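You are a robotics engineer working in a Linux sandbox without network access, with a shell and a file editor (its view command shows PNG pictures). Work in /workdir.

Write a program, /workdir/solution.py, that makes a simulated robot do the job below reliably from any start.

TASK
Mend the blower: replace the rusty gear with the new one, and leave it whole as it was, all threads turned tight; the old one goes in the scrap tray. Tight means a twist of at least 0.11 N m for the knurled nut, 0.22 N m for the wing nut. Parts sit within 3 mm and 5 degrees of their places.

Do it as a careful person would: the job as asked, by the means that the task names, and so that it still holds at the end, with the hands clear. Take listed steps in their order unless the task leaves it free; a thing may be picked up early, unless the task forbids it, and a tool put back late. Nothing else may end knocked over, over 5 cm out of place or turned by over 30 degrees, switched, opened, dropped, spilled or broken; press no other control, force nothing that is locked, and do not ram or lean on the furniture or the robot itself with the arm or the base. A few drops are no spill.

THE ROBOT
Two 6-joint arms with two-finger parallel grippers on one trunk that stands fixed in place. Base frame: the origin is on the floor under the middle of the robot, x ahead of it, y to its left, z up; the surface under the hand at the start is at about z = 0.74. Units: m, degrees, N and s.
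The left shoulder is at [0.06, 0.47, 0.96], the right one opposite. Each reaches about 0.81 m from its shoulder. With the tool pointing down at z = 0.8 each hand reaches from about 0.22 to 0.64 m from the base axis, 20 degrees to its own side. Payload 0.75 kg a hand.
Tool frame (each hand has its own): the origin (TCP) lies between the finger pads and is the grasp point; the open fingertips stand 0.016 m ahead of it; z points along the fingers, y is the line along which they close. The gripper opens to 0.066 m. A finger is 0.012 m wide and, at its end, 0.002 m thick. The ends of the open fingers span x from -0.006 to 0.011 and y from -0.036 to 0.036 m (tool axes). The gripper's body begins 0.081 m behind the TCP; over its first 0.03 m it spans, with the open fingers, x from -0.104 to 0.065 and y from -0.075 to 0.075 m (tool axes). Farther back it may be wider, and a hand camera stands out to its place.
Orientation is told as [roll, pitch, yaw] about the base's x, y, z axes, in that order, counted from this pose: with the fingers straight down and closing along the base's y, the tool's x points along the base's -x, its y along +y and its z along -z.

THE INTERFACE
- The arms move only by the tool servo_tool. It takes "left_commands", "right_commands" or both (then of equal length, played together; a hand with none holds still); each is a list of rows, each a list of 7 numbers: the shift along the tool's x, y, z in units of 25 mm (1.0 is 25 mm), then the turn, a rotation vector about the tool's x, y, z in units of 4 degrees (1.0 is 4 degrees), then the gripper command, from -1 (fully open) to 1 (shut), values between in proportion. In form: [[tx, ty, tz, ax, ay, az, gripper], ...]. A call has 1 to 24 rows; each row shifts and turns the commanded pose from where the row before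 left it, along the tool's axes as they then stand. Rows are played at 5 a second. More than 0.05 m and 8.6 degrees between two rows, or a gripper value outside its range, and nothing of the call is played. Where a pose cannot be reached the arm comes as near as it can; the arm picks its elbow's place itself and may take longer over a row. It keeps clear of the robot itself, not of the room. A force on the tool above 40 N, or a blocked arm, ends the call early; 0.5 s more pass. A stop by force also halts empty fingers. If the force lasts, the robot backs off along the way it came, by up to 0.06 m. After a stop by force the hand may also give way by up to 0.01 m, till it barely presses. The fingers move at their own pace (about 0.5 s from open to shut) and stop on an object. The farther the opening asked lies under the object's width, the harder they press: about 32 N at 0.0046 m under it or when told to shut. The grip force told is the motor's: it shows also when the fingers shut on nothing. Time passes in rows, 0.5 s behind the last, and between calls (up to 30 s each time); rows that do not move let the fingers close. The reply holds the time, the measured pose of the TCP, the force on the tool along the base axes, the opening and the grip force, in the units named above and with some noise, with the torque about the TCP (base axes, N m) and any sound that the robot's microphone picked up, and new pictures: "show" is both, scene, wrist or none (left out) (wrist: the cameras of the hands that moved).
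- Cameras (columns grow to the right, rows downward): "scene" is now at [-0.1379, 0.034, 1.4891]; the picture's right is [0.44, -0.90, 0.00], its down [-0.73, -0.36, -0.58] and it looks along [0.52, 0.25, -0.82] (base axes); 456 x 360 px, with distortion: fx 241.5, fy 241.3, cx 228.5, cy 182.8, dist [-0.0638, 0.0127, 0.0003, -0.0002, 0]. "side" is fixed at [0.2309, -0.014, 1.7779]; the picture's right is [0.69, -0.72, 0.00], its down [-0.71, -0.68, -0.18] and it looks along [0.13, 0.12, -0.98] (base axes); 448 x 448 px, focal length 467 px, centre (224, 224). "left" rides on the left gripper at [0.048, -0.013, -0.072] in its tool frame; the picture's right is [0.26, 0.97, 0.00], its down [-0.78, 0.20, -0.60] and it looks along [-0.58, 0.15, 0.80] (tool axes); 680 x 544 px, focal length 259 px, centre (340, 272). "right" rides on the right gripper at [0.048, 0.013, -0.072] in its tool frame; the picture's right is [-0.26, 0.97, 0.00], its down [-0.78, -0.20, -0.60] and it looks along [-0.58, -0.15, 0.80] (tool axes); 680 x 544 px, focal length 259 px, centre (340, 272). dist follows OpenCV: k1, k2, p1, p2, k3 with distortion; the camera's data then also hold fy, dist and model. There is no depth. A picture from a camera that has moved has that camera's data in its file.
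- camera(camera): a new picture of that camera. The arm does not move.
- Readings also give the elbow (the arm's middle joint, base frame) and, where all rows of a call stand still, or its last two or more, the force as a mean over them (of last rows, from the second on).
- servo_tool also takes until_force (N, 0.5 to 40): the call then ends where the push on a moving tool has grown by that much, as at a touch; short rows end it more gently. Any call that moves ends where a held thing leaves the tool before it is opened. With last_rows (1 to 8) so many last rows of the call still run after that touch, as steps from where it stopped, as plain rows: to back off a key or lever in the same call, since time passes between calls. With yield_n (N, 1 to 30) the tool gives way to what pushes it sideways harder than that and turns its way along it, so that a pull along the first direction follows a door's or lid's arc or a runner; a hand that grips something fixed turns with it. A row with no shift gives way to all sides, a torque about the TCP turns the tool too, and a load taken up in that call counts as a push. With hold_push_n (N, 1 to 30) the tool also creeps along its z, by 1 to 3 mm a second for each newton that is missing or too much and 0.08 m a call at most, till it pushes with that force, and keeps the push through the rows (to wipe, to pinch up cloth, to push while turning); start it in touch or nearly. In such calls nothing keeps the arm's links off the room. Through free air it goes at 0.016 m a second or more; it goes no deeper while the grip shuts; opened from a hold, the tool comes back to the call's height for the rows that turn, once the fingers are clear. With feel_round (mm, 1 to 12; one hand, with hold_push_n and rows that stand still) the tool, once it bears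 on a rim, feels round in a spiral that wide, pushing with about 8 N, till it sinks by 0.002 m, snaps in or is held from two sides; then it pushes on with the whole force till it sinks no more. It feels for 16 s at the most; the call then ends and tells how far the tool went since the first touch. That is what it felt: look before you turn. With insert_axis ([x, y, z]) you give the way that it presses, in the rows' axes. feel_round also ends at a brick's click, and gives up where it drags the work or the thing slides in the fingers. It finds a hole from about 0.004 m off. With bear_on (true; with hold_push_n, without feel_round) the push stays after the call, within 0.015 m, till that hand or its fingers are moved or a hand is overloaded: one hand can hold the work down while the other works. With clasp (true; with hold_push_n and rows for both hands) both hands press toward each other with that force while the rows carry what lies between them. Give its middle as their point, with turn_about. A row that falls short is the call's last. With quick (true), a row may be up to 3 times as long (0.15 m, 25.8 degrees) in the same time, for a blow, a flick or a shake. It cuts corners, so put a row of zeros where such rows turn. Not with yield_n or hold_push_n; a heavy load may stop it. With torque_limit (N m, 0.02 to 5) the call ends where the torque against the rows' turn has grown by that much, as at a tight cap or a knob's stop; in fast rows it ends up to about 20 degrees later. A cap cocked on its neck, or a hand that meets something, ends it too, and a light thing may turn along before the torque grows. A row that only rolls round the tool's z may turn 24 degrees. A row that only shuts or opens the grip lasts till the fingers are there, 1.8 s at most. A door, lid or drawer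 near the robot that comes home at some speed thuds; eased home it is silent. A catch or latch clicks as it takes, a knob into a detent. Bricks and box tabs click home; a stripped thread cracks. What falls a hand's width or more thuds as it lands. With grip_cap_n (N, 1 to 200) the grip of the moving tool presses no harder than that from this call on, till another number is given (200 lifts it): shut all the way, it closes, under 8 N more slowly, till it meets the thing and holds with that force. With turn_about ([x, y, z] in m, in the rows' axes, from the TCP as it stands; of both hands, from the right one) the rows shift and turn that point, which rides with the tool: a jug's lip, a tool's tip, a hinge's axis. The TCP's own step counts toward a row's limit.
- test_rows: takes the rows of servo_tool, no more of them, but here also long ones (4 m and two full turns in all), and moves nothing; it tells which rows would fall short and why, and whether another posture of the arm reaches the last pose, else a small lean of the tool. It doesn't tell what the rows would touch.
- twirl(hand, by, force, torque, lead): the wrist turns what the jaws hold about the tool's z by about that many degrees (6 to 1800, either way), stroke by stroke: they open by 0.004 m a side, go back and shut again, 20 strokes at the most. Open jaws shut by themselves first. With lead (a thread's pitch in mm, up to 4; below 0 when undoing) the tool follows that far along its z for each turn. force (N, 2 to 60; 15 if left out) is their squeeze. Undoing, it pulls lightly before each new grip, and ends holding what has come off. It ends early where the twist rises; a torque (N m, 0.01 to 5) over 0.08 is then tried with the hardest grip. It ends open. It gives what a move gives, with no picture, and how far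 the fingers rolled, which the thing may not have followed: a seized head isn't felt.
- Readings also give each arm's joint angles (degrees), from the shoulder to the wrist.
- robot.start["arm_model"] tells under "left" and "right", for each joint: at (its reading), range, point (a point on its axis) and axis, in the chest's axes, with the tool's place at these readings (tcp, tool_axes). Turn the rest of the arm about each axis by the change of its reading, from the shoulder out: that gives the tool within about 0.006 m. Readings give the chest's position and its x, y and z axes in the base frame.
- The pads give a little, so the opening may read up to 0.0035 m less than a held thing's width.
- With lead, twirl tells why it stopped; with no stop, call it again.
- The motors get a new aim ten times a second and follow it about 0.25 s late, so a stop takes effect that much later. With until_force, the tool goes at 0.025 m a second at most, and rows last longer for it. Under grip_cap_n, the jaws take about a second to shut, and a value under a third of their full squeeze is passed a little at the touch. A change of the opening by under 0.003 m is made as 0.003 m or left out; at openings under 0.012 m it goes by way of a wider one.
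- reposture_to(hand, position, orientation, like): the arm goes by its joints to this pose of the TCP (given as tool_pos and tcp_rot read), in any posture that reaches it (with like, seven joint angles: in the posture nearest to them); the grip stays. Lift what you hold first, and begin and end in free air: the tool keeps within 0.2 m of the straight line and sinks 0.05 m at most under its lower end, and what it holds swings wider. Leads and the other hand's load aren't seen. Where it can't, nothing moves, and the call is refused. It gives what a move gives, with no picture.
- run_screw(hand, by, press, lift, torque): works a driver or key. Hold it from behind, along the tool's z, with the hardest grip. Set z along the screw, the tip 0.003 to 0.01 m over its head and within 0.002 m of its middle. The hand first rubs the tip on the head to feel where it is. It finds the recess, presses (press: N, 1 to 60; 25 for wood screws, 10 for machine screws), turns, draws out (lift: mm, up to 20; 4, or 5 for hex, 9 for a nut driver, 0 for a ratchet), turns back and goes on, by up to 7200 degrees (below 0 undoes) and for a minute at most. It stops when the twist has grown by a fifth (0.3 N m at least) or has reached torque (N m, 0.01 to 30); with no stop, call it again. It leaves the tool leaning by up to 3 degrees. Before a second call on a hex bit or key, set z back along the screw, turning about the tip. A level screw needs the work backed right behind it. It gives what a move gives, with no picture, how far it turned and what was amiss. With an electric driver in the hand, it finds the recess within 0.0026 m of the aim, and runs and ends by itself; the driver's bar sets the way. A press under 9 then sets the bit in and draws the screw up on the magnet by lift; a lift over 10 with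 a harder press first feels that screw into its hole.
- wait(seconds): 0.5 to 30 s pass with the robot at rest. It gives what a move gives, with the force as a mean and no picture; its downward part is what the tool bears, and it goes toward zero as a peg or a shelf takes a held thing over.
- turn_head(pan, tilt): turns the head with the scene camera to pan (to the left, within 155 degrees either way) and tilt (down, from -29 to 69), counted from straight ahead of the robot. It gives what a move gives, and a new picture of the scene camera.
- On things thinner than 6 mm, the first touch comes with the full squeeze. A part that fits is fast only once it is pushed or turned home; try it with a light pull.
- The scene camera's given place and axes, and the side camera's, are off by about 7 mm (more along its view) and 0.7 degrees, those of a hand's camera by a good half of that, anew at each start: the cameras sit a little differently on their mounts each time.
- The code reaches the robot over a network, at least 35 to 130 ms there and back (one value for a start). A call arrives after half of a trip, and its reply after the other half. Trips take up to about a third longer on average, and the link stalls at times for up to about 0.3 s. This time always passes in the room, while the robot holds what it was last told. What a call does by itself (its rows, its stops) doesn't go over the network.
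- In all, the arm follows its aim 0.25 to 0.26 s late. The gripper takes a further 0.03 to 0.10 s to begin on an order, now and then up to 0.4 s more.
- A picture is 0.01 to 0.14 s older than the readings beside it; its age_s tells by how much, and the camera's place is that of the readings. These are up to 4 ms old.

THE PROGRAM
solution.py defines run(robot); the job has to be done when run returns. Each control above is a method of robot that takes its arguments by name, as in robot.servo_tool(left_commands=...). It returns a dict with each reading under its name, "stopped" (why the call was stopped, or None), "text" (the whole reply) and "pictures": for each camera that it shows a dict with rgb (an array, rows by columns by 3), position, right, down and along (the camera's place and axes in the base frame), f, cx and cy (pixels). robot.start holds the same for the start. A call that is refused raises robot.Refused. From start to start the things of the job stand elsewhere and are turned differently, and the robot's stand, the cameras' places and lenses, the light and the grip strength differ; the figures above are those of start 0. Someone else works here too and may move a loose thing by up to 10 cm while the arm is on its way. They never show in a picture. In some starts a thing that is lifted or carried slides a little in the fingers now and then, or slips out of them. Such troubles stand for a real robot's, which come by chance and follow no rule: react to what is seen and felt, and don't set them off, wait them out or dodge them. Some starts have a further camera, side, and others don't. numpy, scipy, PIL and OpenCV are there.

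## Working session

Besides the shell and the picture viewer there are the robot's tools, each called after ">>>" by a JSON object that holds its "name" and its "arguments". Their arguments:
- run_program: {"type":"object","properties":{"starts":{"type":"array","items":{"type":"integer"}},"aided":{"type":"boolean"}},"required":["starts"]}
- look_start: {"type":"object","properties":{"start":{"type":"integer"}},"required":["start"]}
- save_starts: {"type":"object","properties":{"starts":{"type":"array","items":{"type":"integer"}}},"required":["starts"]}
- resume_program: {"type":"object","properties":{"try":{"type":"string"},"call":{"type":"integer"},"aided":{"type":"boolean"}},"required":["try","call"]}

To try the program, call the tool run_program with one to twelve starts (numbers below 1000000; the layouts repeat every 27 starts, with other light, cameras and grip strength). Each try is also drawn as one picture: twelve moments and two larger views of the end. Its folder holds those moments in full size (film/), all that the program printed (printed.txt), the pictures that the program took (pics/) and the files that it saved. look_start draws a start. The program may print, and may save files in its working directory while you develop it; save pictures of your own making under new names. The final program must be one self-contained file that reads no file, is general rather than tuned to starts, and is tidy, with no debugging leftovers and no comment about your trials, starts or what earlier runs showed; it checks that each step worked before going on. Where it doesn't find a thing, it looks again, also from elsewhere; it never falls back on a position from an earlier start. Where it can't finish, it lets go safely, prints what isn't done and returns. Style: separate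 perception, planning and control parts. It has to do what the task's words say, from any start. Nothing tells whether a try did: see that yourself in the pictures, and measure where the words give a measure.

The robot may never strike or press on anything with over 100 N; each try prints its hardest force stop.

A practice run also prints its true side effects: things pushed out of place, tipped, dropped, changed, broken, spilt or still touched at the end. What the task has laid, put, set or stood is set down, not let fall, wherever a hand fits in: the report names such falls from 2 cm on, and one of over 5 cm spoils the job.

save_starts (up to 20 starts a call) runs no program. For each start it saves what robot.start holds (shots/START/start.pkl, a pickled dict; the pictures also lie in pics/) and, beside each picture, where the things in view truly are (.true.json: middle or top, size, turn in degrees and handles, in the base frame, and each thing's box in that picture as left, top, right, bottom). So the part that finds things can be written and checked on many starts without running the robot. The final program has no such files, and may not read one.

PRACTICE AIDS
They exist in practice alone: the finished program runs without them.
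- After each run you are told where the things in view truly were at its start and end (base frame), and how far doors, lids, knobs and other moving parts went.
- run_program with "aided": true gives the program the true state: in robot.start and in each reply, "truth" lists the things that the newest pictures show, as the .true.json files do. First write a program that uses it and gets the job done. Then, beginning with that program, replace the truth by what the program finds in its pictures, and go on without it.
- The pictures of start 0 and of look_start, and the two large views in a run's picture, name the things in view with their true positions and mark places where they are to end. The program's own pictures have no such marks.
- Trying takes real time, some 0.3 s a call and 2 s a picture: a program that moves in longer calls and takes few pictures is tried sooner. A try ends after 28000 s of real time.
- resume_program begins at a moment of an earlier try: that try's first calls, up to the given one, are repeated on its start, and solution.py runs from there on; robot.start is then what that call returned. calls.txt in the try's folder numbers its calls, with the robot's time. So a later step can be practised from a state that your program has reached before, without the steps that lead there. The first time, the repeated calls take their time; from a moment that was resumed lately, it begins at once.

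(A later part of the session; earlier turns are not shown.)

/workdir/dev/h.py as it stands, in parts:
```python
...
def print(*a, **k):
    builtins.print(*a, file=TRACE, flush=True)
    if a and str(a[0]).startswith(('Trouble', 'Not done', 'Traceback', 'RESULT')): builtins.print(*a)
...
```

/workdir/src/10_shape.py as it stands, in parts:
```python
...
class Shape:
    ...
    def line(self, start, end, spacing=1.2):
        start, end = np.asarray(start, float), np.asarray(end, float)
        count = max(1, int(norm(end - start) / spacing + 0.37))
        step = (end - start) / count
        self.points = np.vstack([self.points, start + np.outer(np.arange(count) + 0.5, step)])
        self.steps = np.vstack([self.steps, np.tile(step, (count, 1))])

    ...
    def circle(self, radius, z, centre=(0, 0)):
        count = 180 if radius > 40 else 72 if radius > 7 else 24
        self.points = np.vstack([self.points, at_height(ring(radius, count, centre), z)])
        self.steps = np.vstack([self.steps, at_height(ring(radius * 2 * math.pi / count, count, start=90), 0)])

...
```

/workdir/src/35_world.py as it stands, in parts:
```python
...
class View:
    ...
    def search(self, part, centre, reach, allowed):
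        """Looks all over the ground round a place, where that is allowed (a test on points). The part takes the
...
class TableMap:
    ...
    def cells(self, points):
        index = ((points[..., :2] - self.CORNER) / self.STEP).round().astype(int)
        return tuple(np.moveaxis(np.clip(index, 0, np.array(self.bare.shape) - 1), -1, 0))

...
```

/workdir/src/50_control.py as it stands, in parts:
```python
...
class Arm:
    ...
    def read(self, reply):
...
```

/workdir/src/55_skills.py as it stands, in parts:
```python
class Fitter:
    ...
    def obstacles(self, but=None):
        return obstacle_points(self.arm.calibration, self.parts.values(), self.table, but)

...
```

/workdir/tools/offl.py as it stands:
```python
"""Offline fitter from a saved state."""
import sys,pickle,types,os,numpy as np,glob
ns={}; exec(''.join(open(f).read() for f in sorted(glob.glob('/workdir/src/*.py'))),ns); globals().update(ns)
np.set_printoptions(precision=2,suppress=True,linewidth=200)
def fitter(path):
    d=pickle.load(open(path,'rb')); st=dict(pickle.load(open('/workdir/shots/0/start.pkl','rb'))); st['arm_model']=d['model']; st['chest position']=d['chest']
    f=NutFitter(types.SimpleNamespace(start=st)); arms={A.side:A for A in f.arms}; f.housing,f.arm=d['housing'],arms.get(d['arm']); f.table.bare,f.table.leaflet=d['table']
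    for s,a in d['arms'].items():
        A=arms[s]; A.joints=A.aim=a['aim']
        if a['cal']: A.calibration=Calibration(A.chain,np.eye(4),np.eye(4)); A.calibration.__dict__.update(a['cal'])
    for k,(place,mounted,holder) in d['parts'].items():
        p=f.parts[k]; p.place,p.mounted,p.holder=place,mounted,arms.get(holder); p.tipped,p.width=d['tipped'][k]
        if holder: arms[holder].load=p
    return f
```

```bash
cd /workdir; cat > /tmp/a.py <<'EOF'
from offl import *
ims=[]
for run,s in (('064_start13','s08'),('064_start13','t05'),('064_start16','s08'),('064_start26','s08'),('064_start26','t06')):
    f=fitter(f'runs/{run}/{s}.state'); f.arm=f.arms[0]; g=f.parts['rusty']; obs=f.obstacles(g)
    room=f.table.room(obs); im=np.zeros(room.shape+(3,),np.uint8); im[f.table.bare]=(60,60,60); im[room>40]=(60,160,60); im[f.table.leaflet]=(255,255,255); im[f.table.cells(obs)]=(0,0,255)
    im=cv2.resize(im,None,fx=4,fy=4,interpolation=cv2.INTER_NEAREST)
    px=lambda p:(int((p[1]+800)*.4)+2,int((p[0]-150)*.4)+2)
    for A in f.arms:
        for r in (615,650): cv2.circle(im,px(A.chain.shoulder),int(r*.4),(255,200,0),1)
    cv2.circle(im,px(g.place[:3,3]),11,(0,255,255),1); cv2.line(im,px((300,-800)),px((300,800)),(255,0,255))
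    ims.append(im[::-1,::-1])
ims.append(ims[0]*0)
cv2.imwrite('out/a.png',np.vstack([np.hstack(ims[i:i+2]) for i in (0,2,4)]))
EOF
export PYTHONPATH=tools:$PYTHONPATH; python /tmp/a.py
```

```text
(no output)
```

View /workdir/out/a.png

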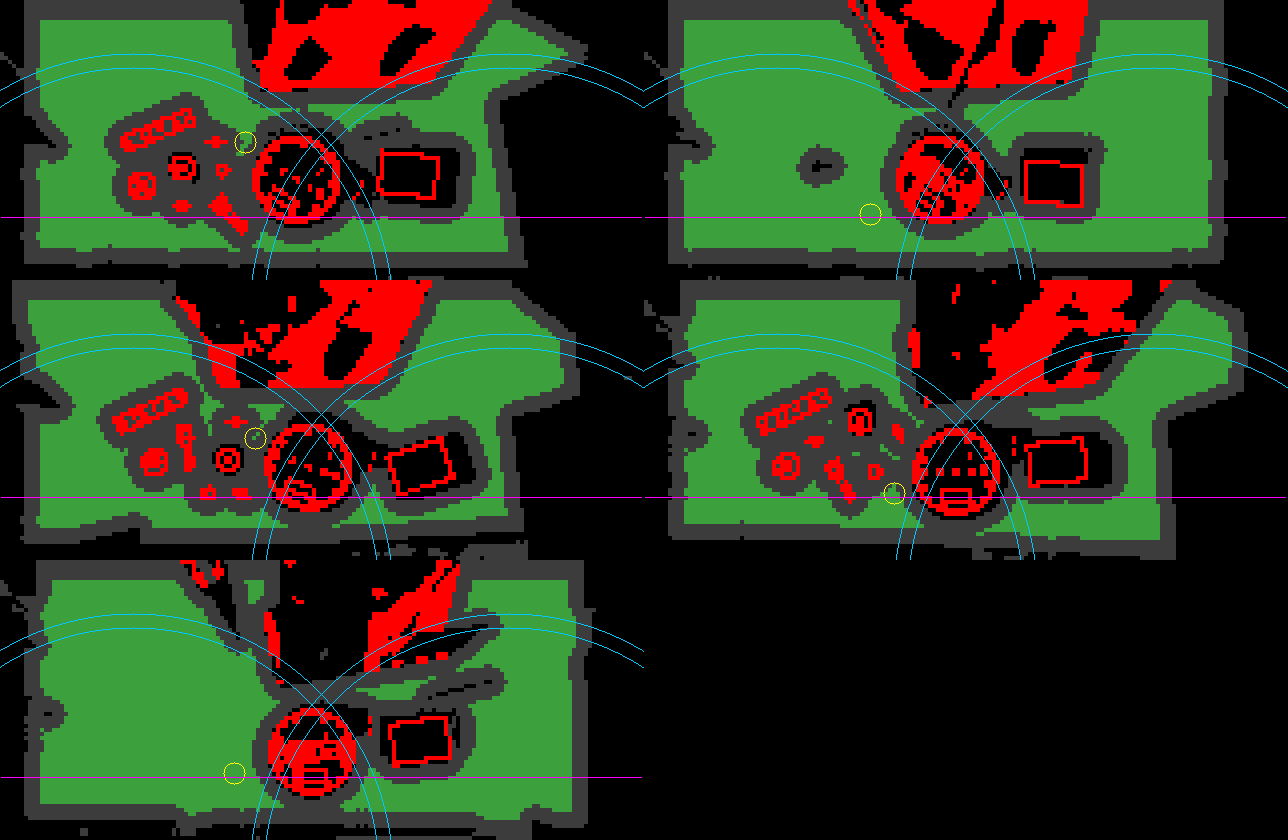

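```bash
cd /workdir; grep -n -B9 -A5 "Trouble" runs/064_start11/trace.txt | grep -v "housing doubt 0.1" | cut -c1-180 | head -110
```

```text
221-  unwound 1964 tool [ 69.1   0.7 119.8] sw 169 lean 0.3 op 17.0 push -0.2 Tz -0.08 z 100.0
223-   #56 outer wing nut sup 0.81 len 390 col 0.79 d [-0.1  0.1 -0.1] [-0.  -0.   0.5] at [70.1 -0.1 99.9] yaw 164.6 tilt 0.0
224-    lower True n=5 miss [-0.1 -0.8 -0.5 -0.5] tool [ 69.6   0.6 120. ] sw -11 lean 0.3 op 30.1 push 1.0 Tz -0.01
225-    settle True n=0 miss [-0.1 -0.8 -0.5 -0. ] tool [ 69.6   0.6 120. ] sw -11 lean 0.3 op 30.1 push 1.0 Tz -0.01
226-    grip 17.0 sq 32.7
227-  unwound 2144 tool [ 69.2   0.6 120.4] sw 169 lean 0.3 op 17.0 push 0.4 Tz -0.06 z 100.6
228-    lift True tool [ 69.7   0.2 130.2] sw 168 lean 0.5 op 2.7 push -7.7 Tz 0.02
229-    grip 2.7 sq 33.2
230:Trouble: the outer wing nut slipped out of the fingers.
231-SAVED t01 call 417 t 553.0
232- recover [call 417 t 553]
233- find_fallen outer wing nut [call 419 t 556]
235-   #57 outer wing nut sup 0.82 len 409 col 0.81 d [-0.1 -0.   0.3] [-0.2 -1.2  1.1] at [ 69.9   0.  101.3] yaw -15.2 tilt 1.2
--
244-  unwound 1807 tool [ 69.7   0.3 119.3] sw -170 lean 0.2 op 17.3 push -4.0 Tz -0.01 z 100.3
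246-   #60 outer wing nut sup 0.82 len 406 col 0.65 d [0.  0.  0.3] [-0.   0.1  2. ] at [ 70.    0.  100.6] yaw 9.1 tilt 0.1
247-    lower True n=6 miss [ 0.3 -0.8  2.1  0.1] tool [ 69.3   0.4 117.9] sw -169 lean 0.4 op 30.2 push 1.1 Tz 0.09
248-    settle False n=8 miss [-0.7  0.3 -1.  -0. ] tool [ 70.7   0.3 120.9] sw -169 lean 0.9 op 30.2 push -7.4 Tz -0.06
249-    grip 16.8 sq 32.9
250-  unwound 2146 tool [ 70.8   0.4 122.4] sw 169 lean 0.9 op 16.7 push 1.2 Tz -0.01 z 101.6
251-    lift True tool [ 71.3   0.5 131.1] sw 168 lean 0.9 op 3.0 push -5.4 Tz -0.12
252-    grip 2.7 sq 33.3
253:Trouble: the outer wing nut slipped out of the fingers.
254-SAVED t02 call 474 t 613.5
255- recover [call 474 t 614]
256- find_fallen outer wing nut [call 476 t 616]
258-   #61 outer wing nut sup 0.81 len 389 col 0.79 d [-0.  -0.1  0.3] [-0.1 -0.5 -0.7] at [ 70.   -0.1 101.3] yaw -14.4 tilt 0.5
--
270-   #64 housing doubt 15 sup 0.74 len 747 [-0.1 -0.1  0. ] [-0.  -0.   0.1] cpu 3.4
271-   #64 housing doubt 50 sup 0.74 len 747 [-0.1 -0.1  0. ] [-0.  -0.   0.1] cpu 2.5
272-   #64 outer wing nut sup 0.80 len 390 col 0.67 d [ 0.1 -0.   0.3] [-0.   0.1  1.7] at [ 70.1  -0.  100.6] yaw 9.2 tilt 0.1
273-    lower True n=4 miss [ 0.6  0.  -0.6  0.3] tool [ 69.6  -0.4 120.5] sw -169 lean 0.3 op 30.4 push 0.2 Tz 0.00
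274-    settle True n=0 miss [ 0.6  0.  -0.6  0. ] tool [ 69.6  -0.4 120.5] sw -169 lean 0.3 op 30.4 push 0.2 Tz 0.00
275-    grip 16.8 sq 33.4
276-  unwound 2148 tool [ 69.7   0.2 121.6] sw 169 lean 0.3 op 16.8 push 1.3 Tz -0.04 z 101.6
277-    lift False tool [ 69.9   0.2 130.1] sw 169 lean 0.2 op 2.7 push -12.7 Tz -0.11
278-    grip 2.7 sq 32.7
279:Trouble: the outer wing nut slipped out of the fingers.
280-SAVED t03 call 527 t 678.2
281- recover [call 527 t 678]
282- find_fallen outer wing nut [call 529 t 681]
284-   #65 outer wing nut sup 0.86 len 428 col 0.80 d [-0.1 -0.   0.2] [ 0.2 -1.  -0.8] at [ 69.9  -0.  101.2] yaw -14.0 tilt 1.0
--
390-   #99 new gear (held) sup 0.84 len 307 col 0.79 d [0. 0. 0.] [ 0.1 -0.1 -0. ] at [ 0.8  0.2 96.8] yaw -0.3 tilt 0.1
391-    lower False n=4 miss [-1.6  2.6 -5.   0. ] tool [  2.4  -1.1 131. ] sw 6 lean 0.3 op 14.9 push 4.1 Tz -0.03
392-   [751] stopped in row 2 (left hand): it sank and bears again, or is held from two sides; the commanded pose is now th ['the left tool went since the first touch: [0.0003, 0.0
394-   #100 new gear (held) sup 0.39 len 142 col 0.69 d [-0.3  0.2 -0.2] [ 0.4  1.1 -4.3] at [ 3.4  0.2 83.6] yaw -4.7 tilt 1.4
395-   #100 new gear (held) sup 0.87 len 304 col 0.78 d [-3.7  0.1 -0. ] [0.1 7.4 0.1] at [ 0.   0.  84.3] yaw -0.3 tilt 7.6
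396-    lower False n=1 miss [ -2.3   0.9 -18.1  -0.1] tool [  0.1   0.6 107.6] sw 7 lean 8.0 op 14.9 push 17.6 Tz 0.06
398-   #101 new gear (held) sup 0.66 len 171 col 0.68 d [ 0.1 -0.1 -0.7] [-0.6  1.4 -3. ] at [ 2.5 -0.1 69.5] yaw -3.0 tilt 0.7
399:Trouble: the new gear does not go down onto its seat.
400-SAVED t04 call 757 t 931.6
401- recover [call 757 t 932]
402-    lift True tool [ -1.3  -0.5 111.4] sw 7 lean 8.1 op 14.9 push -12.2 Tz -0.07
403-    lift True tool [ -0.1  -1.  152.4] sw 6 lean 8.8 op 14.9 push -12.3 Tz -0.04
404- park [call 759 t 935]
--
563-   #157 outer wing nut (held) sup 0.80 len 370 col 0.68 d [-0. -0. -0.] [-0.1  0.2 -0.1] at [ 68.3   0.3 107.2] yaw 163.4 tilt 1.0
564-    settle True n=1 miss [-0.2  0.2  0.3 -0.5] tool [ 69.7   0.1 133.3] sw 158 lean 0.9 op 14.9 push 0.1 Tz 0.03
566-   #158 outer wing nut (held) sup 0.80 len 369 col 0.71 d [-0.  -0.   0.1] [-0.3 -0.  -0.3] at [ 70.2  -0.2 106.8] yaw 163.7 tilt 1.6
567-    lower False n=4 miss [-0.1 -0.3 -2.2 -0.3] tool [ 69.7   0.9 129.7] sw 158 lean 0.9 op 2.7 push 5.5 Tz 0.06
568-   [1039] stopped in row 1 (left hand): the held thing left the tool; the commanded pose is now the measured one []
569-    lift False tool [ 68.2   3.1 128.5] sw -169 lean 0.4 op 0.0 push -2.5 Tz -0.06
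570-    grip 0.0 sq 26.3
571:Trouble: the outer wing nut slipped out of the fingers.
572-SAVED t05 call 1040 t 1205.7
573- recover [call 1040 t 1206]
574- find_fallen outer wing nut [call 1043 t 1209]
576-   #159 outer wing nut sup 0.80 len 468 col 0.75 d [0.1 0.  0.4] [  1.1   0.6 -19.5] at [ 69.9  -0.  101.4] yaw 177.3 tilt 1.3
```

```bash
cd /workdir; sed -n 535,600p runs/064_start11/trace.txt | grep -v "housing doubt 0.1" | cut -c1-170; for s in 13 46 49 51; do echo == $s; grep -n -B7 -A0 "Trouble: the .* wing nut slipped" runs/064_start$s/trace.txt | grep -v "housing doubt 0.1" | cut -c1-170; done
```

```text
   #148 outer wing nut sup 0.63 len 373 col 0.79 d [ 1.1 -0.1  0.5] [-0.1  0.1  0.6] at [-169.7   90.4   -1.1] yaw 129.5 tilt 0.1
    lower True n=1 miss [ 2.5 -0.9  1.1  0.2] tool [-172.2   89.5   17.3] sw 120 lean 0.9 op 29.6 push 1.1 Tz 0.03
    settle True n=3 miss [-0.4  0.3  0.  -0. ] tool [-169.2   90.5   18.3] sw 120 lean 0.1 op 29.6 push -9.7 Tz 0.07
    grip 17.5 sq 33.0
   #149 outer wing nut (held) sup 0.74 len 395 col 0.76 d [-0.3  0.3 -0.1] [-0.2 -0.2  0.1] at [-170.    89.8   14.9] yaw 129.3 tilt 0.0
 start_nut outer wing nut [call 970 t 1139]
   #150 outer wing nut (held) sup 0.79 len 412 col 0.73 d [0.  0.  0.4] [ 0.5 -0.5  0. ] at [ 69.2   0.8 129. ] yaw 163.6 tilt 0.6
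   #151 outer wing nut (held) sup 0.79 len 412 col 0.70 d [-0.  0.  0.] [0.3 0.  0.1] at [ 68.2   1.1 112. ] yaw 163.7 tilt 0.5
    lower True n=3 miss [-1.2  0.8  0.1 -0. ] tool [ 72.    0.2 126.5] sw 168 lean 1.5 op 17.5 push -0.3 Tz 0.06
   #152 outer wing nut (held) sup 0.83 len 434 col 0.67 d [-0.2 -0.1  0.2] [-0.1  0.1  0. ] at [ 71.4   0.1 106.9] yaw 163.5 tilt 0.6
    settle False n=8 miss [ 0.7 -0.8  2.   0. ] tool [ 69.5   0.3 124.4] sw 168 lean 0.8 op 17.5 push -1.7 Tz -0.02
   #153 outer wing nut (held) sup 0.83 len 438 col 0.67 d [-0.1 -0.   0. ] [-0.1  0.1 -0. ] at [ 69.1   0.1 105.1] yaw 163.5 tilt 0.3
    settle True n=6 miss [0.1 0.2 1.5 0. ] tool [ 70.5  -0.1 124.9] sw 168 lean 1.0 op 17.5 push -1.7 Tz 0.02
   #154 outer wing nut (held) sup 0.79 len 427 col 0.66 d [-0.  -0.   0.1] [ 0.  -0.1  0. ] at [ 70.1  -0.3 105.6] yaw 163.5 tilt 0.4
    lower False n=7 miss [ 0.1  0.  -0.6 -0.1] tool [ 70.3  -0.  120.9] sw 168 lean 1.0 op 17.0 push 5.2 Tz 0.05
    lift True tool [ 69.   -0.2 125.3] sw -170 lean 0.3 op 15.1 push -6.5 Tz -0.09
   #155 outer wing nut (held) REJECTED sup 0.10 len 47 col 0.12 d [-0.1 -0.   0. ] [-0.2 -0.1  0. ] at [ 69.2   1.2 125.8] yaw 163.8 tilt 0.2
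   #155 outer wing nut (held) sup 0.82 len 381 col 0.69 d [-1.2  0.1 -6.6] [0.2 0.5 9.8] at [ 70.3   0.9 119.2] yaw 173.6 tilt 0.5
   #156 outer wing nut (held) sup 0.78 len 366 col 0.68 d [ 0.2 -0.  -0.6] [-0.4  0.9  0.4] at [ 69.7   0.8 114.7] yaw 164.2 tilt 1.1
    lower True n=2 miss [ 1.2 -1.  -0.6 -0. ] tool [ 68.2   0.2 134.1] sw 158 lean 0.4 op 14.9 push 0.5 Tz 0.05
   #157 outer wing nut (held) sup 0.80 len 370 col 0.68 d [-0. -0. -0.] [-0.1  0.2 -0.1] at [ 68.3   0.3 107.2] yaw 163.4 tilt 1.0
    settle True n=1 miss [-0.2  0.2  0.3 -0.5] tool [ 69.7   0.1 133.3] sw 158 lean 0.9 op 14.9 push 0.1 Tz 0.03
   #158 outer wing nut (held) sup 0.80 len 369 col 0.71 d [-0.  -0.   0.1] [-0.3 -0.  -0.3] at [ 70.2  -0.2 106.8] yaw 163.7 tilt 1.6
    lower False n=4 miss [-0.1 -0.3 -2.2 -0.3] tool [ 69.7   0.9 129.7] sw 158 lean 0.9 op 2.7 push 5.5 Tz 0.06
   [1039] stopped in row 1 (left hand): the held thing left the tool; the commanded pose is now the measured one []
    lift False tool [ 68.2   3.1 128.5] sw -169 lean 0.4 op 0.0 push -2.5 Tz -0.06
    grip 0.0 sq 26.3
Trouble: the outer wing nut slipped out of the fingers.
SAVED t05 call 1040 t 1205.7
 recover [call 1040 t 1206]
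 find_fallen outer wing nut [call 1043 t 1209]
   #159 outer wing nut sup 0.80 len 468 col 0.75 d [0.1 0.  0.4] [  1.1   0.6 -19.5] at [ 69.9  -0.  101.4] yaw 177.3 tilt 1.3
 screw_down outer wing nut [call 1046 t 1212]
   #160 outer wing nut sup 0.82 len 390 col 0.77 d [ 0.1  0.3 -0.6] [-0.1 -0.  -0.1] at [ 69.8  -0.3 100.8] yaw 177.2 tilt 1.2
   #161 outer wing nut sup 0.77 len 371 col 0.78 d [ 0.2  0.1 -0.6] [0. 0. 0.] at [ 69.8  -0.1 100.5] yaw 177.3 tilt 0.0
    settle True n=0 miss [-1.2 -0.8 -1.  -0. ] tool [ 70.4   1.4 127.8] sw 2 lean 0.0 op 26.0 push 1.1 Tz 0.02
  unwound 2207 tool [ 69.1   1.4 127.3] sw -169 lean 0.4 op 26.1 push -2.5 Tz 0.06 z 100.4
   #162 outer wing nut sup 0.80 len 395 col 0.82 d [-0.2  0.1 -0.5] [ 0.  -0.  -0.9] at [69.8 -0.1 99.8] yaw 55.6 tilt 0.0
    settle True n=0 miss [-0.7 -1.2 -0.9 -0. ] tool [ 69.8   1.3 127. ] sw 61 lean 0.4 op 26.0 push 0.2 Tz 0.03
  unwound 2027 tool [ 68.9   1.2 126.6] sw -169 lean 0.6 op 26.1 push -2.4 Tz 0.06 z 99.5
   #163 outer wing nut sup 0.79 len 393 col 0.82 d [ 0.2 -0.  -0.4] [-0.   0.  -1.1] at [69.9 -0.1 99. ] yaw -125.3 tilt 0.0
    settle True n=1 miss [-0.  -0.7  0.9  0.2] tool [ 69.6   0.5 124.3] sw 60 lean 0.2 op 26.0 push 1.1 Tz 0.07
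  unwound 1847 tool [ 68.8   0.3 123.1] sw -169 lean 0.4 op 26.1 push -3.0 Tz 0.04 z 98.6
   #164 outer wing nut sup 0.82 len 405 col 0.83 d [-0.1  0.  -0.4] [ 0.  -0.  -1.1] at [69.9 -0.1 98.3] yaw 55.4 tilt 0.0
    settle True n=0 miss [ 0.1 -1.  -0.5  0. ] tool [ 69.3   0.7 124.9] sw 61 lean 0.2 op 26.0 push 0.7 Tz 0.05
  unwound 1667 tool [ 68.3   0.9 122.5] sw -169 lean 0.1 op 26.1 push -3.8 Tz 0.04 z 97.8
   #165 outer wing nut sup 0.81 len 397 col 0.82 d [ 0.  -0.1 -0.2] [-0.   0.   1.3] at [69.9  0.  97.6] yaw -122.3 tilt 0.0
    settle True n=0 miss [-0.6 -1.1 -0.7  0. ] tool [ 69.7   1.2 124.4] sw 60 lean 0.2 op 26.0 push 0.4 Tz 0.04
  unwound 1487 tool [ 68.7   1.  122.6] sw -169 lean 0.0 op 26.1 push -4.0 Tz 0.06 z 97.1
== 13
222-    lift True tool [ 69.6  -0.  130.6] sw 170 lean 0.8 op 15.6 push -6.4 Tz -0.06
223- park None [call 435 t 536]
224-   [436] stopped in row 4 (left hand): the held thing left the tool; the commanded pose is now the measured one []
225-Trouble: the left arm was stopped on its way.
226-SAVED t01 call 436 t 538.6
227- recover [call 436 t 539]
228-    grip 0.0 sq 25.6
229:Trouble: the outer wing nut slipped out of the fingers.
== 46
412-    settle True n=3 miss [-0.1 -0.  -0.6 -0.1] tool [ 69.2  -0.1 127.1] sw 169 lean 2.8 op 17.7 push -0.4 Tz 0.00
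414-   #125 outer wing nut (held) sup 0.85 len 361 col 0.71 d [0. 0. 0.] [ 0.1  0.1 -0. ] at [ 69.9   0.2 107.7] yaw 17.5 tilt 2.1
415-    lower False n=7 miss [-0.   0.5  0.7  0. ] tool [ 69.7  -0.4 119.7] sw 169 lean 2.5 op 17.5 push 7.2 Tz -0.01
416-    lift True tool [ 68.9  -0.6 124.5] sw -170 lean 2.1 op 15.0 push -4.8 Tz 0.04
417-   [759] stopped in row 12 (left hand): the held thing left the tool; the commanded pose is now the measured one []
418-    grip 0.0 sq 25.7
419:Trouble: the outer wing nut slipped out of the fingers.
== 49
522-    lower True n=3 miss [ 0.1 -0.2  1.1 -0.2] tool [ 70.    0.2 125.4] sw 168 lean 0.6 op 17.7 push 0.7 Tz 0.03
524-   #159 outer wing nut (held) sup 0.84 len 373 col 0.74 d [-0. -0. -0.] [-0.1  0.1  0. ] at [ 70.   -0.2 105.6] yaw 46.8 tilt 0.2
525-    lower False n=5 miss [ 0.5 -0.4  1.2  0.1] tool [ 70.   -0.  119.4] sw 168 lean 0.9 op 17.4 push 5.7 Tz -0.02
526-    lift True tool [ 70.2  -1.5 124.4] sw -170 lean 1.0 op 15.1 push -7.0 Tz 0.00
527-   [1039] stopped in row 7 (left hand): the held thing left the tool; the commanded pose is now the measured one []
528-    grip 0.0 sq 25.9
529:Trouble: the outer wing nut slipped out of the fingers.
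== 51
521-    settle True n=1 miss [ 0.1 -0.   1.1 -0. ] tool [-86.2  -0.5 125.7] sw 170 lean 2.4 op 17.4 push -0.5 Tz 0.06
523-   #151 inner wing nut (held) sup 0.79 len 330 col 0.64 d [0.  0.1 0. ] [ 0.2 -0.1 -0. ] at [-86.2   0.  106. ] yaw -5.2 tilt 0.6
524-    lower False n=5 miss [ 0.1 -0.3  1.5  0.2] tool [-86.5  -0.4 119.2] sw 170 lean 2.5 op 17.4 push 9.9 Tz 0.06
525-   [1078] stopped in row 1 (left hand): the held thing left the tool; the commanded pose is now the measured one []
526-    lift False tool [-86.9   3.2 130.6] sw -169 lean 2.5 op 0.0 push -2.6 Tz 0.04
527-    grip 0.0 sq 25.6
528:Trouble: the inner wing nut slipped out of the fingers.
```

```bash
cd /workdir; sed -n 212,223p runs/064_start13/trace.txt | cut -c1-160; python - <<'EOF'
import re,glob
for t in sorted(glob.glob('/workdir/runs/064*/trace.txt')):
    L=open(t).read().split('\n'); 
    for i,l in enumerate(L):
        if l.startswith(' start_nut'):
            j=i+1; out=[]
            while not L[j].startswith((' screw_down',' recover')):
                if L[j].startswith('    lift'): 
                    p=[x for x in L[i:j] if x.startswith('    lower')][-1]
                    g=lambda s:re.search(r'tool \[.* ([\d.]+) *\] sw.*op ([\d.]+) push (\S+)',s).groups()
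                    out.append((g(p),L[j].split()[1],g(L[j])))
                j+=1
            k=j
            while not re.search(r'#\d+ \w+ (wing )?nut',L[k]): k+=1
            print(t.split('/')[3][4:],l.split()[1],out,re.search(r' at .*',L[k]).group(0))
EOF
```

```text
    lower True n=5 miss [2.1 0.1 1.3 0.2] tool [ 71.3  -1.7 117.7] sw -59 lean 0.7 op 29.9 push 1.3 Tz -0.01
    settle True n=2 miss [-0.5 -0.5  1.   0. ] tool [ 69.3   0.1 118. ] sw -59 lean 0.5 op 29.9 push -1.0 Tz -0.02
    grip 17.7 sq 33.4
  unwound 2036 tool [ 69.9   0.1 119. ] sw 170 lean 0.5 op 17.7 push -9.4 Tz -0.07 z 100.3
   #61 housing doubt 0.1 sup 0.94 len 773 [-0.3  0.4 -0.1] [0.1 0.1 0. ] cpu 0.0
   #61 outer wing nut sup 0.82 len 359 col 0.80 d [-0.1 -0.   0.1] [ 0.  -0.  -0.1] at [ 70.    0.1 100.4] yaw -124.2 tilt 0.0
    lower True n=6 miss [-0.2  0.2  0.5  0.2] tool [ 70.    0.3 119.4] sw -10 lean 0.1 op 29.7 push 1.3 Tz -0.02
    settle True n=0 miss [-0.2  0.2  0.5 -0. ] tool [ 70.    0.3 119.4] sw -10 lean 0.1 op 29.7 push 1.3 Tz -0.02
    grip 17.7 sq 32.5
  unwound 2215 tool [ 69.7  -0.5 119.8] sw 170 lean 0.4 op 17.5 push -3.8 Tz -0.01 z 101.0
    lift True tool [ 69.6  -0.  130.6] sw 170 lean 0.8 op 15.6 push -6.4 Tz -0.06
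 park None [call 435 t 536]
start11 outer [(('120.9', '17.0', '5.2'), 'True', ('125.3', '15.1', '-6.5')), (('129.7', '2.7', '5.5'), 'False', ('128.5', '0.0', '-2.5'))]  at [ 69.9  -0.  101.4] yaw 177.3 tilt 1.3
start11 inner [(('120.6', '17.0', '6.1'), 'False', ('120.6', '16.7', '-13.9'))]  at [-86.2  -0.6 100.2] yaw 2.6 tilt 0.1
start11 knurled [(('156.6', '28.7', '7.8'), 'False', ('155.4', '28.6', '-14.2'))]  at [-40.6  -0.2 137. ] yaw -100.7 tilt 0.2
start12 outer [(('117.9', '17.7', '5.5'), 'False', ('116.7', '17.7', '-12.5'))]  at [70.1  0.3 99.3] yaw 55.5 tilt 0.1
start12 inner [(('118.9', '17.7', '6.2'), 'False', ('117.6', '17.7', '-13.3'))]  at [-86.1   0.3  98.9] yaw -110.4 tilt 0.1
start12 knurled [(('156.5', '28.9', '6.8'), 'False', ('155.2', '28.7', '-12.4'))]  at [-40.4  -0.4 136.5] yaw -26.4 tilt 0.2
start13 outer [(('117.4', '17.8', '5.9'), 'False', ('115.7', '17.7', '-13.2'))]  at [70.   0.5 98.6] yaw 85.5 tilt 0.1
start13 inner [(('118.7', '17.7', '5.3'), 'False', ('117.5', '17.7', '-13.5'))]  at [-86.2   0.3  99.2] yaw 94.4 tilt 0.1
start13 knurled [(('155.6', '28.7', '4.6'), 'False', ('153.9', '28.6', '-12.7'))]  at [-40.2  -0.5 136.6] yaw -46.1 tilt 0.1
start16 outer [(('118.4', '17.8', '5.8'), 'False', ('116.3', '17.8', '-13.5'))]  at [70.1  0.4 99. ] yaw 57.9 tilt 0.1
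start16 inner [(('118.5', '17.8', '4.8'), 'False', ('116.7', '17.8', '-13.0'))]  at [-86.    0.4  99. ] yaw -108.7 tilt 0.1
start16 knurled [(('156.8', '28.6', '7.2'), 'False', ('155.6', '28.6', '-13.0'))]  at [-40.2  -0.4 136.7] yaw -39.7 tilt 0.1
start26 outer [(('117.7', '17.8', '4.1'), 'False', ('112.9', '17.7', '-13.4'))]  at [70.  -0.1 94.8] yaw 58.7 tilt 0.0
start26 inner [(('119.9', '17.5', '7.6'), 'False', ('120.', '16.9', '-13.5'))]  at [-86.   -0.3 100.6] yaw 60.5 tilt 0.0
start26 knurled [(('157.', '28.8', '6.1'), 'False', ('155.2', '28.8', '-12.6'))]  at [-40.2  -0.5 136.9] yaw 126.7 tilt 0.1
start4 outer [(('118.1', '17.5', '7.9'), 'False', ('116.1', '17.8', '-12.6'))]  at [70.2  0.3 98.9] yaw -136.9 tilt 0.1
start4 inner [(('120.6', '17.8', '4.5'), 'False', ('117.6', '17.8', '-13.8'))]  at [-85.9   0.2  99.6] yaw -117.3 tilt 0.1
start4 knurled [(('156.', '28.7', '5.2'), 'False', ('155.', '28.7', '-16.8'))]  at [-40.3  -0.4 136.7] yaw -38.2 tilt 0.2
start44 outer [(('118.2', '17.6', '6.2'), 'False', ('116.4', '17.8', '-13.9'))]  at [69.8  0.3 99.2] yaw 93.0 tilt 0.1
start44 inner [(('118.7', '17.6', '8.9'), 'False', ('117.5', '17.6', '-16.8'))]  at [-86.2   0.1  99.2] yaw 120.7 tilt 0.1
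start44 knurled [(('155.3', '28.6', '8.3'), 'False', ('154.2', '28.6', '-15.4'))]  at [-40.   -0.4 136.9] yaw -11.6 tilt 0.1
start46 outer [(('119.7', '17.5', '7.2'), 'True', ('124.5', '15.0', '-4.8'))]  at [ 70.   0. 101.] yaw 17.1 tilt 0.1
start46 inner [(('120.2', '17.0', '5.8'), 'False', ('120.2', '17.0', '-14.2'))]  at [-86.1   0.2  99.7] yaw -131.3 tilt 0.1
start46 knurled [(('156.7', '29.0', '7.3'), 'False', ('155.8', '28.8', '-12.5'))]  at [-40.3  -0.1 136.7] yaw -90.4 tilt 0.1
start49 outer [(('119.4', '17.4', '5.7'), 'True', ('124.4', '15.1', '-7.0'))]  at [70.  -0.1 99.7] yaw 46.7 tilt 0.1
start49 inner [(('118.4', '17.7', '6.8'), 'False', ('117.9', '17.7', '-12.5'))]  at [-85.9   0.1  99.8] yaw 85.8 tilt 0.1
start49 knurled [(('156.6', '28.9', '6.7'), 'False', ('155.1', '28.9', '-12.1'))]  at [-40.3  -0.7 136.4] yaw 138.7 tilt 0.2
start51 outer [(('118.8', '17.6', '4.2'), 'False', ('116.8', '17.4', '-15.3'))]  at [70.3  0.3 99. ] yaw -151.9 tilt 0.1
start51 inner [(('119.2', '17.4', '9.9'), 'False', ('130.6', '0.0', '-2.6'))]  at [-86.   -0.1 100.4] yaw 6.0 tilt 0.7
start51 knurled [(('154.7', '28.6', '7.6'), 'False', ('153.4', '28.6', '-13.8'))]  at [-40.5   0.1 136.7] yaw 31.5 tilt 0.1
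start6 outer [(('118.5', '17.5', '7.1'), 'False', ('117.3', '17.5', '-14.6'))]  at [69.8  0.4 98.7] yaw 107.8 tilt 0.1
start6 inner [(('121.9', '16.6', '6.6'), 'False', ('123.7', '15.9', '-13.7'))]  at [-85.6  -0.6 102.3] yaw -66.2 tilt 0.2
start6 knurled [(('156.8', '29.1', '8.8'), 'False', ('155.5', '29.1', '-17.7'))]  at [-39.8  -0.4 136.7] yaw -116.4 tilt 0.1
```

```bash
cd /workdir; for s in 13 16 4 49; do echo == $s; grep -n -B14 -A0 "Trouble: the gear bridge has swung" runs/064_start$s/trace.txt | grep -v "housing doubt 0.1" | cut -c1-170; done
```

```text
== 13
436-    lower True n=5 miss [-0.   0.9  3.5  0.2] tool [ -7.7   0.1 126.8] sw 105 lean 2.1 op 37.8 push -2.0 Tz 0.04
438-   #126 gear bridge (held) sup 0.36 len 202 col 0.71 d [ 0.2  0.  -0.3] [-0.1  0.7 -0.5] at [ -7.1   0.5 109. ] yaw -0.7 tilt 1.4
439-   #126 gear bridge (held) sup 0.96 len 660 col 0.82 d [-0.6  0.1  0.8] [ 0.7  7.8 -0. ] at [ -7.9   0.5 110.1] yaw -0.2 tilt 7.5
440- pass_gate 104.0 [call 808 t 925]
441-    lower True n=0 miss [ 0.7 -1.4 -0.1  0.6] tool [-10.6  -1.2 124. ] sw 99 lean 7.8 op 37.8 push -7.6 Tz -0.07
443-   #127 gear bridge (held) sup 0.96 len 587 col 0.81 d [-0.  -0.  -0.2] [-0.1  0.1 -0. ] at [ -8.6  -1.4 107.6] yaw -0.6 tilt 0.5
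444-    settle False n=8 miss [-0.   0.1 -0.3 -0.2] tool [ -9.9   0.2 124.4] sw 100 lean 8.3 op 37.8 push -7.4 Tz -0.06
446-   #128 gear bridge (held) sup 0.95 len 597 col 0.81 d [-0. -0. -0.] [ 0.  0. -0.] at [ -8.1   0.1 107.5] yaw 0.2 tilt 0.3
447-    lower True n=4 miss [ 0.6 -0.7  0.8 -0. ] tool [-10.2  -0.8 114.8] sw 99 lean 8.2 op 37.8 push -2.2 Tz -0.12
449-   #129 gear bridge (held) sup 0.96 len 572 col 0.85 d [-0.1  0.   0.1] [ 0.   0.9 -0.1] at [-8.5 -0.8 98.3] yaw -0.0 tilt 1.2
450:Trouble: the gear bridge has swung round in the fingers.
== 16
386-    lift True tool [ -6.1  -0.5 140.4] sw 128 lean 0.6 op 37.8 push -11.6 Tz 0.03
387-    lower True n=0 miss [ 2.3 -0.5  4.3  0.2] tool [ -9.2  -1.5 132.6] sw 124 lean 5.2 op 37.8 push -9.9 Tz 0.00
389-   #115 gear bridge (held) sup 0.98 len 803 col 0.82 d [-0.1  0.  -0.2] [-0.   0.8  0. ] at [ -7.8  -1.9 117.1] yaw -0.3 tilt 1.3
390-    settle False n=8 miss [-2.3  2.4 -1.7  0.1] tool [ -8.1   3.5 138.8] sw 124 lean 6.1 op 37.8 push -2.8 Tz 0.02
392-   #116 gear bridge (held) sup 0.96 len 666 col 0.82 d [ 0.1 -0.   0.2] [ 0.1 -0.1  0. ] at [ -6.2   3.7 123.8] yaw -0.0 tilt 0.8
393-    settle False n=8 miss [-0.2  1.1  1.5  0.1] tool [ -8.6   1.2 135.4] sw 124 lean 5.6 op 37.8 push -9.4 Tz -0.01
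395-   #117 gear bridge (held) sup 0.94 len 667 col 0.81 d [-0.1 -0.  -0.1] [ 0.1  0.  -0.1] at [ -7.2   1.  119.7] yaw -0.1 tilt 0.7
396-    settle False n=8 miss [-0.3  0.4 -1.2 -0.1] tool [ -9.3   1.1 138.2] sw 124 lean 5.6 op 37.8 push -10.5 Tz -0.04
397-    lower True n=3 miss [ 0.9 -0.2  0.5  0. ] tool [ -9.4  -0.2 128. ] sw 124 lean 5.7 op 37.8 push -2.2 Tz -0.03
399-   #118 gear bridge (held) sup 0.97 len 688 col 0.81 d [-0.3  0.   0.3] [ 0.1  3.1 -0.1] at [ -8.5  -0.2 113. ] yaw -0.1 tilt 3.7
400:Trouble: the gear bridge has swung round in the fingers.
== 4
405-   #121 gear bridge (held) sup 0.97 len 713 col 0.83 d [0. 0. 0.] [ 0.   0.3 -0. ] at [ -8.7  -1.9 117.6] yaw -0.1 tilt 1.5
406-    settle False n=8 miss [-0.3  0.6 -2.   0.3] tool [ -7.6   0.4 139.3] sw -43 lean 6.6 op 37.4 push -11.2 Tz -0.04
408-   #122 gear bridge (held) sup 0.96 len 776 col 0.81 d [ 0.1 -0.1 -0.1] [-0.2 -0.1 -0. ] at [ -6.7   0.3 123.4] yaw -0.3 tilt 0.6
409-    settle False n=8 miss [ 0.8 -1.8  0.9  0.1] tool [-10.   -0.4 136.4] sw -43 lean 6.0 op 37.4 push -9.3 Tz -0.01
411-   #123 gear bridge (held) sup 0.92 len 710 col 0.82 d [-0.  0.  0.] [ 0.2  0.  -0. ] at [ -9.2  -0.8 120.6] yaw -0.1 tilt 1.5
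412-    settle True n=6 miss [-0.  -0.1 -0.6  0.3] tool [ -8.3   0.3 137.9] sw -43 lean 6.3 op 37.4 push -9.1 Tz -0.04
413-    lower True n=6 miss [0.3 0.6 0.8 0.1] tool [ -7.6  -0.2 128.1] sw -43 lean 6.4 op 37.8 push 2.3 Tz 0.02
415-   #124 gear bridge (held) sup 0.40 len 289 col 0.71 d [ 0.4 -0.  -0.5] [0.  0.9 0.5] at [ -6.2  -0.5 111.7] yaw 0.4 tilt 1.6
416-   #124 gear bridge (held) sup 0.96 len 682 col 0.75 d [-0.2  0.  -0.3] [ 0.4  7.3 -0.1] at [ -6.8  -0.4 111.9] yaw -0.3 tilt 8.0
417-    lift True tool [ -7.1  -0.6 139.7] sw -43 lean 6.3 op 37.4 push -13.7 Tz -0.05
418:Trouble: the gear bridge has swung round in the fingers.
== 49
386-    lower True n=5 miss [0.7 0.7 0.2 0.2] tool [ -6.5   0.1 129.5] sw 114 lean 2.4 op 37.7 push -0.0 Tz 0.07
388-   #115 gear bridge (held) sup 0.96 len 754 col 0.84 d [-0.3  0.   0.6] [-0.4  5.2 -0.5] at [ -7.   -0.4 113.5] yaw -0.8 tilt 5.9
389-    lift True tool [ -4.9   0.2 139. ] sw 115 lean 2.7 op 37.7 push -12.2 Tz -0.02
390-    lower True n=0 miss [ 1.6 -0.6  3.9  0.4] tool [ -8.1  -1.3 133.6] sw 112 lean 4.0 op 37.7 push -11.5 Tz -0.03
392-   #116 gear bridge (held) sup 0.97 len 789 col 0.80 d [-0.   0.1 -0.1] [0.1 0.6 0. ] at [ -7.7  -1.8 117.4] yaw -0.4 tilt 1.4
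393-    settle False n=8 miss [ 0.2 -0.5  0.8 -0. ] tool [ -8.5   0.  136.8] sw 112 lean 4.3 op 37.7 push -3.8 Tz 0.00
395-   #117 gear bridge (held) sup 0.96 len 802 col 0.80 d [-0.1 -0.  -0. ] [-0.1  0.   0. ] at [ -7.5  -0.2 120.8] yaw 0.0 tilt 1.2
396-    lower True n=5 miss [ 0.5  1.  -0.3  0.1] tool [ -7.    0.2 129.4] sw 112 lean 4.3 op 37.7 push 0.1 Tz -0.07
398-   #118 gear bridge (held) sup 0.96 len 693 col 0.81 d [-0.3 -0.   0.5] [-0.4  4.7 -0.1] at [ -6.6  -0.2 113.8] yaw -0.2 tilt 5.6
399-    lift True tool [ -7.    0.7 139.1] sw 112 lean 4.3 op 37.7 push -11.2 Tz 0.01
400:Trouble: the gear bridge has swung round in the fingers.
```

```bash
cd /workdir; n=$(grep -n "start_nut outer" runs/064_start26/trace.txt | cut -d: -f1); sed -n "$n,+75p" runs/064_start26/trace.txt | grep -v "housing doubt 0.1" | cut -c1-170; echo; grep -n -B8 -A3 "Trouble: the outer wing nut is not on" runs/064_start26/trace.txt | grep -v "housing doubt 0.1" | cut -c1-170 | head -50
```

```text
 start_nut outer wing nut [call 769 t 871]
   #121 outer wing nut (held) sup 0.79 len 341 col 0.71 d [-0.  0.  0.] [ 0.2  0.1 -0. ] at [ 70.6  -1.  124.3] yaw 23.2 tilt 6.1
   #122 outer wing nut (held) sup 0.83 len 357 col 0.70 d [0.  0.1 0.1] [0.1 0.2 0.1] at [ 70.6  -1.2 111.8] yaw 22.9 tilt 4.9
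    lower True n=6 miss [ 0.2 -0.2  1.  -0.9] tool [ 69.   -0.3 124. ] sw 168 lean 5.1 op 17.8 push -0.3 Tz -0.02
   #123 outer wing nut (held) sup 0.76 len 338 col 0.71 d [-0.  -0.   0.1] [-0.2  0.4 -0.1] at [ 69.9  -0.1 106.4] yaw 24.0 tilt 4.0
    lower False n=6 miss [ 0.3  0.1  1.2 -0.9] tool [ 69.4  -0.2 117.7] sw 169 lean 4.7 op 17.8 push 4.1 Tz -0.05
    lift False tool [ 69.6  -0.3 112.9] sw -170 lean 4.3 op 17.7 push -13.4 Tz -0.09
 screw_down outer wing nut [call 794 t 898]
   #124 outer wing nut REJECTED sup 0.30 len 142 col 0.50 d [-0.1 -0.1 -0.2] [ 0.  -0.  13.1] at [70.  -0.1 94.8] yaw 58.7 tilt 0.0
Trouble: the outer wing nut is not on its thread.
SAVED t01 call 799 t 903.5
 recover [call 799 t 904]
 screw_down outer wing nut [call 801 t 906]
   #125 outer wing nut REJECTED sup 0.34 len 162 col 0.47 d [-0.1 -0.2 -0.2] [ 0.  -0.  13.4] at [70.1 -0.2 94.8] yaw 59.0 tilt 0.0
Trouble: the outer wing nut is not on its thread.
SAVED t02 call 806 t 910.5
 recover [call 806 t 910]
 screw_down outer wing nut [call 808 t 914]
   #126 outer wing nut REJECTED sup 0.33 len 154 col 0.50 d [ 0.  -0.1  0.1] [ 0.  0. 13.] at [70.1 -0.  95.1] yaw 58.5 tilt 0.0
Trouble: the outer wing nut is not on its thread.
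SAVED t03 call 813 t 917.7
 recover [call 813 t 918]
 screw_down outer wing nut [call 815 t 921]
   #127 outer wing nut sup 0.35 len 168 col 0.50 d [-0.  -0.1 -0.1] [ 0.   0.  13.4] at [70.1 -0.1 94.9] yaw 59.0 tilt 0.0
    settle True n=0 miss [-0.6 -0.6  1.5 -0. ] tool [ 69.4   0.6 119.4] sw 10 lean 5.3 op 25.6 push 1.4 Tz 0.00
  unwound 2049 tool [ 68.8  -1.  118.8] sw -170 lean 4.9 op 25.8 push -2.0 Tz 0.06 z 94.5
   #128 outer wing nut sup 0.46 len 190 col 0.68 d [-0.7 -0.   1.3] [ 0.  -0.1 -2.6] at [69.9  0.7 95.8] yaw -87.3 tilt 0.1
    settle True n=2 miss [-0.1  0.4  2.6  0.3] tool [ 70.5   0.1 118.5] sw 59 lean 5.6 op 25.6 push -7.9 Tz -0.03
  unwound 1869 tool [ 72.2   0.8 120.5] sw -170 lean 6.0 op 25.6 push -2.8 Tz 0.02 z 94.5
   #129 outer wing nut sup 0.85 len 376 col 0.80 d [0.8 0.3 1.8] [ -0.    0.1 -14.7] at [69.9  0.8 96.3] yaw 80.1 tilt 0.1
    settle True n=0 miss [-0.5  0.7 -1.   0. ] tool [ 70.7   0.5 122.5] sw 59 lean 5.8 op 25.6 push 1.1 Tz 0.04
  unwound 1689 tool [ 70.4  -0.2 121.8] sw -170 lean 5.5 op 25.8 push -1.6 Tz 0.04 z 94.9
   #130 outer wing nut sup 0.83 len 341 col 0.81 d [-0.7 -0.1  1.7] [-0.  -0.1 -6.9] at [69.9  0.8 96.5] yaw -91.9 tilt 0.1
    settle True n=0 miss [0.3 0.  1.1 0. ] tool [ 70.   -0.3 120.5] sw 59 lean 5.4 op 25.6 push -0.1 Tz 0.02
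  unwound 1509 tool [ 70.2  -0.6 120.3] sw -169 lean 5.4 op 25.8 push -2.0 Tz 0.06 z 95.1
   #131 outer wing nut sup 0.80 len 327 col 0.81 d [0.5 0.1 1.2] [-0.   0.1 -7. ] at [69.9  0.5 96.3] yaw 88.1 tilt 0.1
    settle True n=1 miss [-0.3 -1.4  0.6 -0.1] tool [ 68.7   0.3 121.1] sw 59 lean 5.3 op 25.6 push -5.7 Tz -0.01
  unwound 1329 tool [ 68.9  -0.6 121.6] sw -169 lean 5.1 op 25.8 push -2.9 Tz 0.10 z 95.1
   #132 outer wing nut sup 0.81 len 325 col 0.80 d [-0.3  0.   0.7] [-0.  -0.  -3.9] at [70.   0.3 95.8] yaw -88.7 tilt 0.1
    settle True n=0 miss [-0.6  1.  -0.9  0. ] tool [ 71.    0.6 122.4] sw 60 lean 5.7 op 25.6 push 0.5 Tz -0.04
  unwound 1149 tool [ 71.    0.5 123.7] sw -169 lean 5.6 op 25.8 push -2.1 Tz 0.03 z 94.8
   #133 outer wing nut sup 0.82 len 347 col 0.81 d [0.3 0.1 0.7] [ -0.    0.  -10.2] at [69.9  0.3 95.5] yaw 85.0 tilt 0.0
    settle True n=0 miss [-0.5  0.5  0.6  0. ] tool [ 70.5   0.5 120.5] sw 60 lean 5.7 op 25.6 push 0.4 Tz -0.04
  unwound 969 tool [ 70.2   0.4 120. ] sw -170 lean 5.6 op 25.8 push -2.5 Tz 0.07 z 94.6
   #134 outer wing nut sup 0.84 len 349 col 0.81 d [-0.1 -0.1  0.3] [-0.  -0.  -8.8] at [70.   0.1 94.9] yaw -93.7 tilt 0.0
    settle True n=0 miss [-0.5 -0.1 -0.9  0. ] tool [ 69.9   0.5 121.7] sw 60 lean 5.5 op 25.6 push 1.5 Tz 0.04
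  unwound 789 tool [ 69.6   0.  120.8] sw -170 lean 5.2 op 25.8 push -2.4 Tz 0.08 z 94.2
   #135 outer wing nut sup 0.81 len 336 col 0.81 d [0.2 0.1 0.4] [ 0.   0.  -5.7] at [69.9  0.2 94.6] yaw 89.2 tilt 0.0
    settle True n=0 miss [-0.7 -0.2  1.6  0. ] tool [ 69.9   0.7 118.7] sw 59 lean 5.5 op 25.6 push 0.5 Tz -0.01
  unwound 609 tool [ 70.   -0.1 115.7] sw -170 lean 5.1 op 25.6 push -4.6 Tz 0.04 z 93.8
   #136 outer wing nut sup 0.85 len 349 col 0.80 d [-0.3 -0.1  0.5] [-0.  -0.1 -6.1] at [69.9  0.3 94.3] yaw -91.0 tilt 0.1
    settle True n=3 miss [ 0.2  0.2 -0.4 -0.1] tool [ 70.2  -0.2 120.4] sw 60 lean 5.5 op 25.6 push -7.1 Tz -0.03
  unwound 429 tool [ 69.7  -1.5 120.3] sw -170 lean 5.1 op 25.8 push -2.5 Tz 0.06 z 93.4
   #137 outer wing nut sup 0.84 len 351 col 0.80 d [ 0.1 -0.   0.1] [ 0.   0.  -6.4] at [70.   0.1 93.5] yaw 88.6 tilt 0.0
    settle True n=0 miss [-0.1  0.8  1.3 -0. ] tool [ 70.9   0.  118.2] sw 60 lean 5.4 op 25.6 push 1.3 Tz 0.00
   [918] stopped in row 19 (left hand): the torque grew by the amount asked; the commanded pose is now the measured one []
  unwound 337 tool [ 72.2  -2.1 119.2] sw -82 lean 5.2 op 26.0 push -1.7 Tz -0.03 z 93.2
 tighten outer wing nut [call 918 t 1086]
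  unwound 336 tool [ 72.1  -2.1 119.2] sw -83 lean 5.4 op 26.2 push -1.0 Tz 0.19 z 93.2

408-    lower True n=6 miss [ 0.2 -0.2  1.  -0.9] tool [ 69.   -0.3 124. ] sw 168 lean 5.1 op 17.8 push -0.3 Tz -0.02
410-   #123 outer wing nut (held) sup 0.76 len 338 col 0.71 d [-0.  -0.   0.1] [-0.2  0.4 -0.1] at [ 69.9  -0.1 106.4] yaw 24.0 tilt 4.0
411-    lower False n=6 miss [ 0.3  0.1  1.2 -0.9] tool [ 69.4  -0.2 117.7] sw 169 lean 4.7 op 17.8 push 4.1 Tz -0.05
412-    lift False tool [ 69.6  -0.3 112.9] sw -170 lean 4.3 op 17.7 push -13.4 Tz -0.09
413- screw_down outer wing nut [call 794 t 898]
415-   #124 outer wing nut REJECTED sup 0.30 len 142 col 0.50 d [-0.1 -0.1 -0.2] [ 0.  -0.  13.1] at [70.  -0.1 94.8] yaw 58.7 tilt 0.0
416:Trouble: the outer wing nut is not on its thread.
417-SAVED t01 call 799 t 903.5
418- recover [call 799 t 904]
419- screw_down outer wing nut [call 801 t 906]
421-   #125 outer wing nut REJECTED sup 0.34 len 162 col 0.47 d [-0.1 -0.2 -0.2] [ 0.  -0.  13.4] at [70.1 -0.2 94.8] yaw 59.0 tilt 0.0
422:Trouble: the outer wing nut is not on its thread.
423-SAVED t02 call 806 t 910.5
424- recover [call 806 t 910]
425- screw_down outer wing nut [call 808 t 914]
427-   #126 outer wing nut REJECTED sup 0.33 len 154 col 0.50 d [ 0.  -0.1  0.1] [ 0.  0. 13.] at [70.1 -0.  95.1] yaw 58.5 tilt 0.0
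428:Trouble: the outer wing nut is not on its thread.
429-SAVED t03 call 813 t 917.7
430- recover [call 813 t 918]
431- screw_down outer wing nut [call 815 t 921]
```

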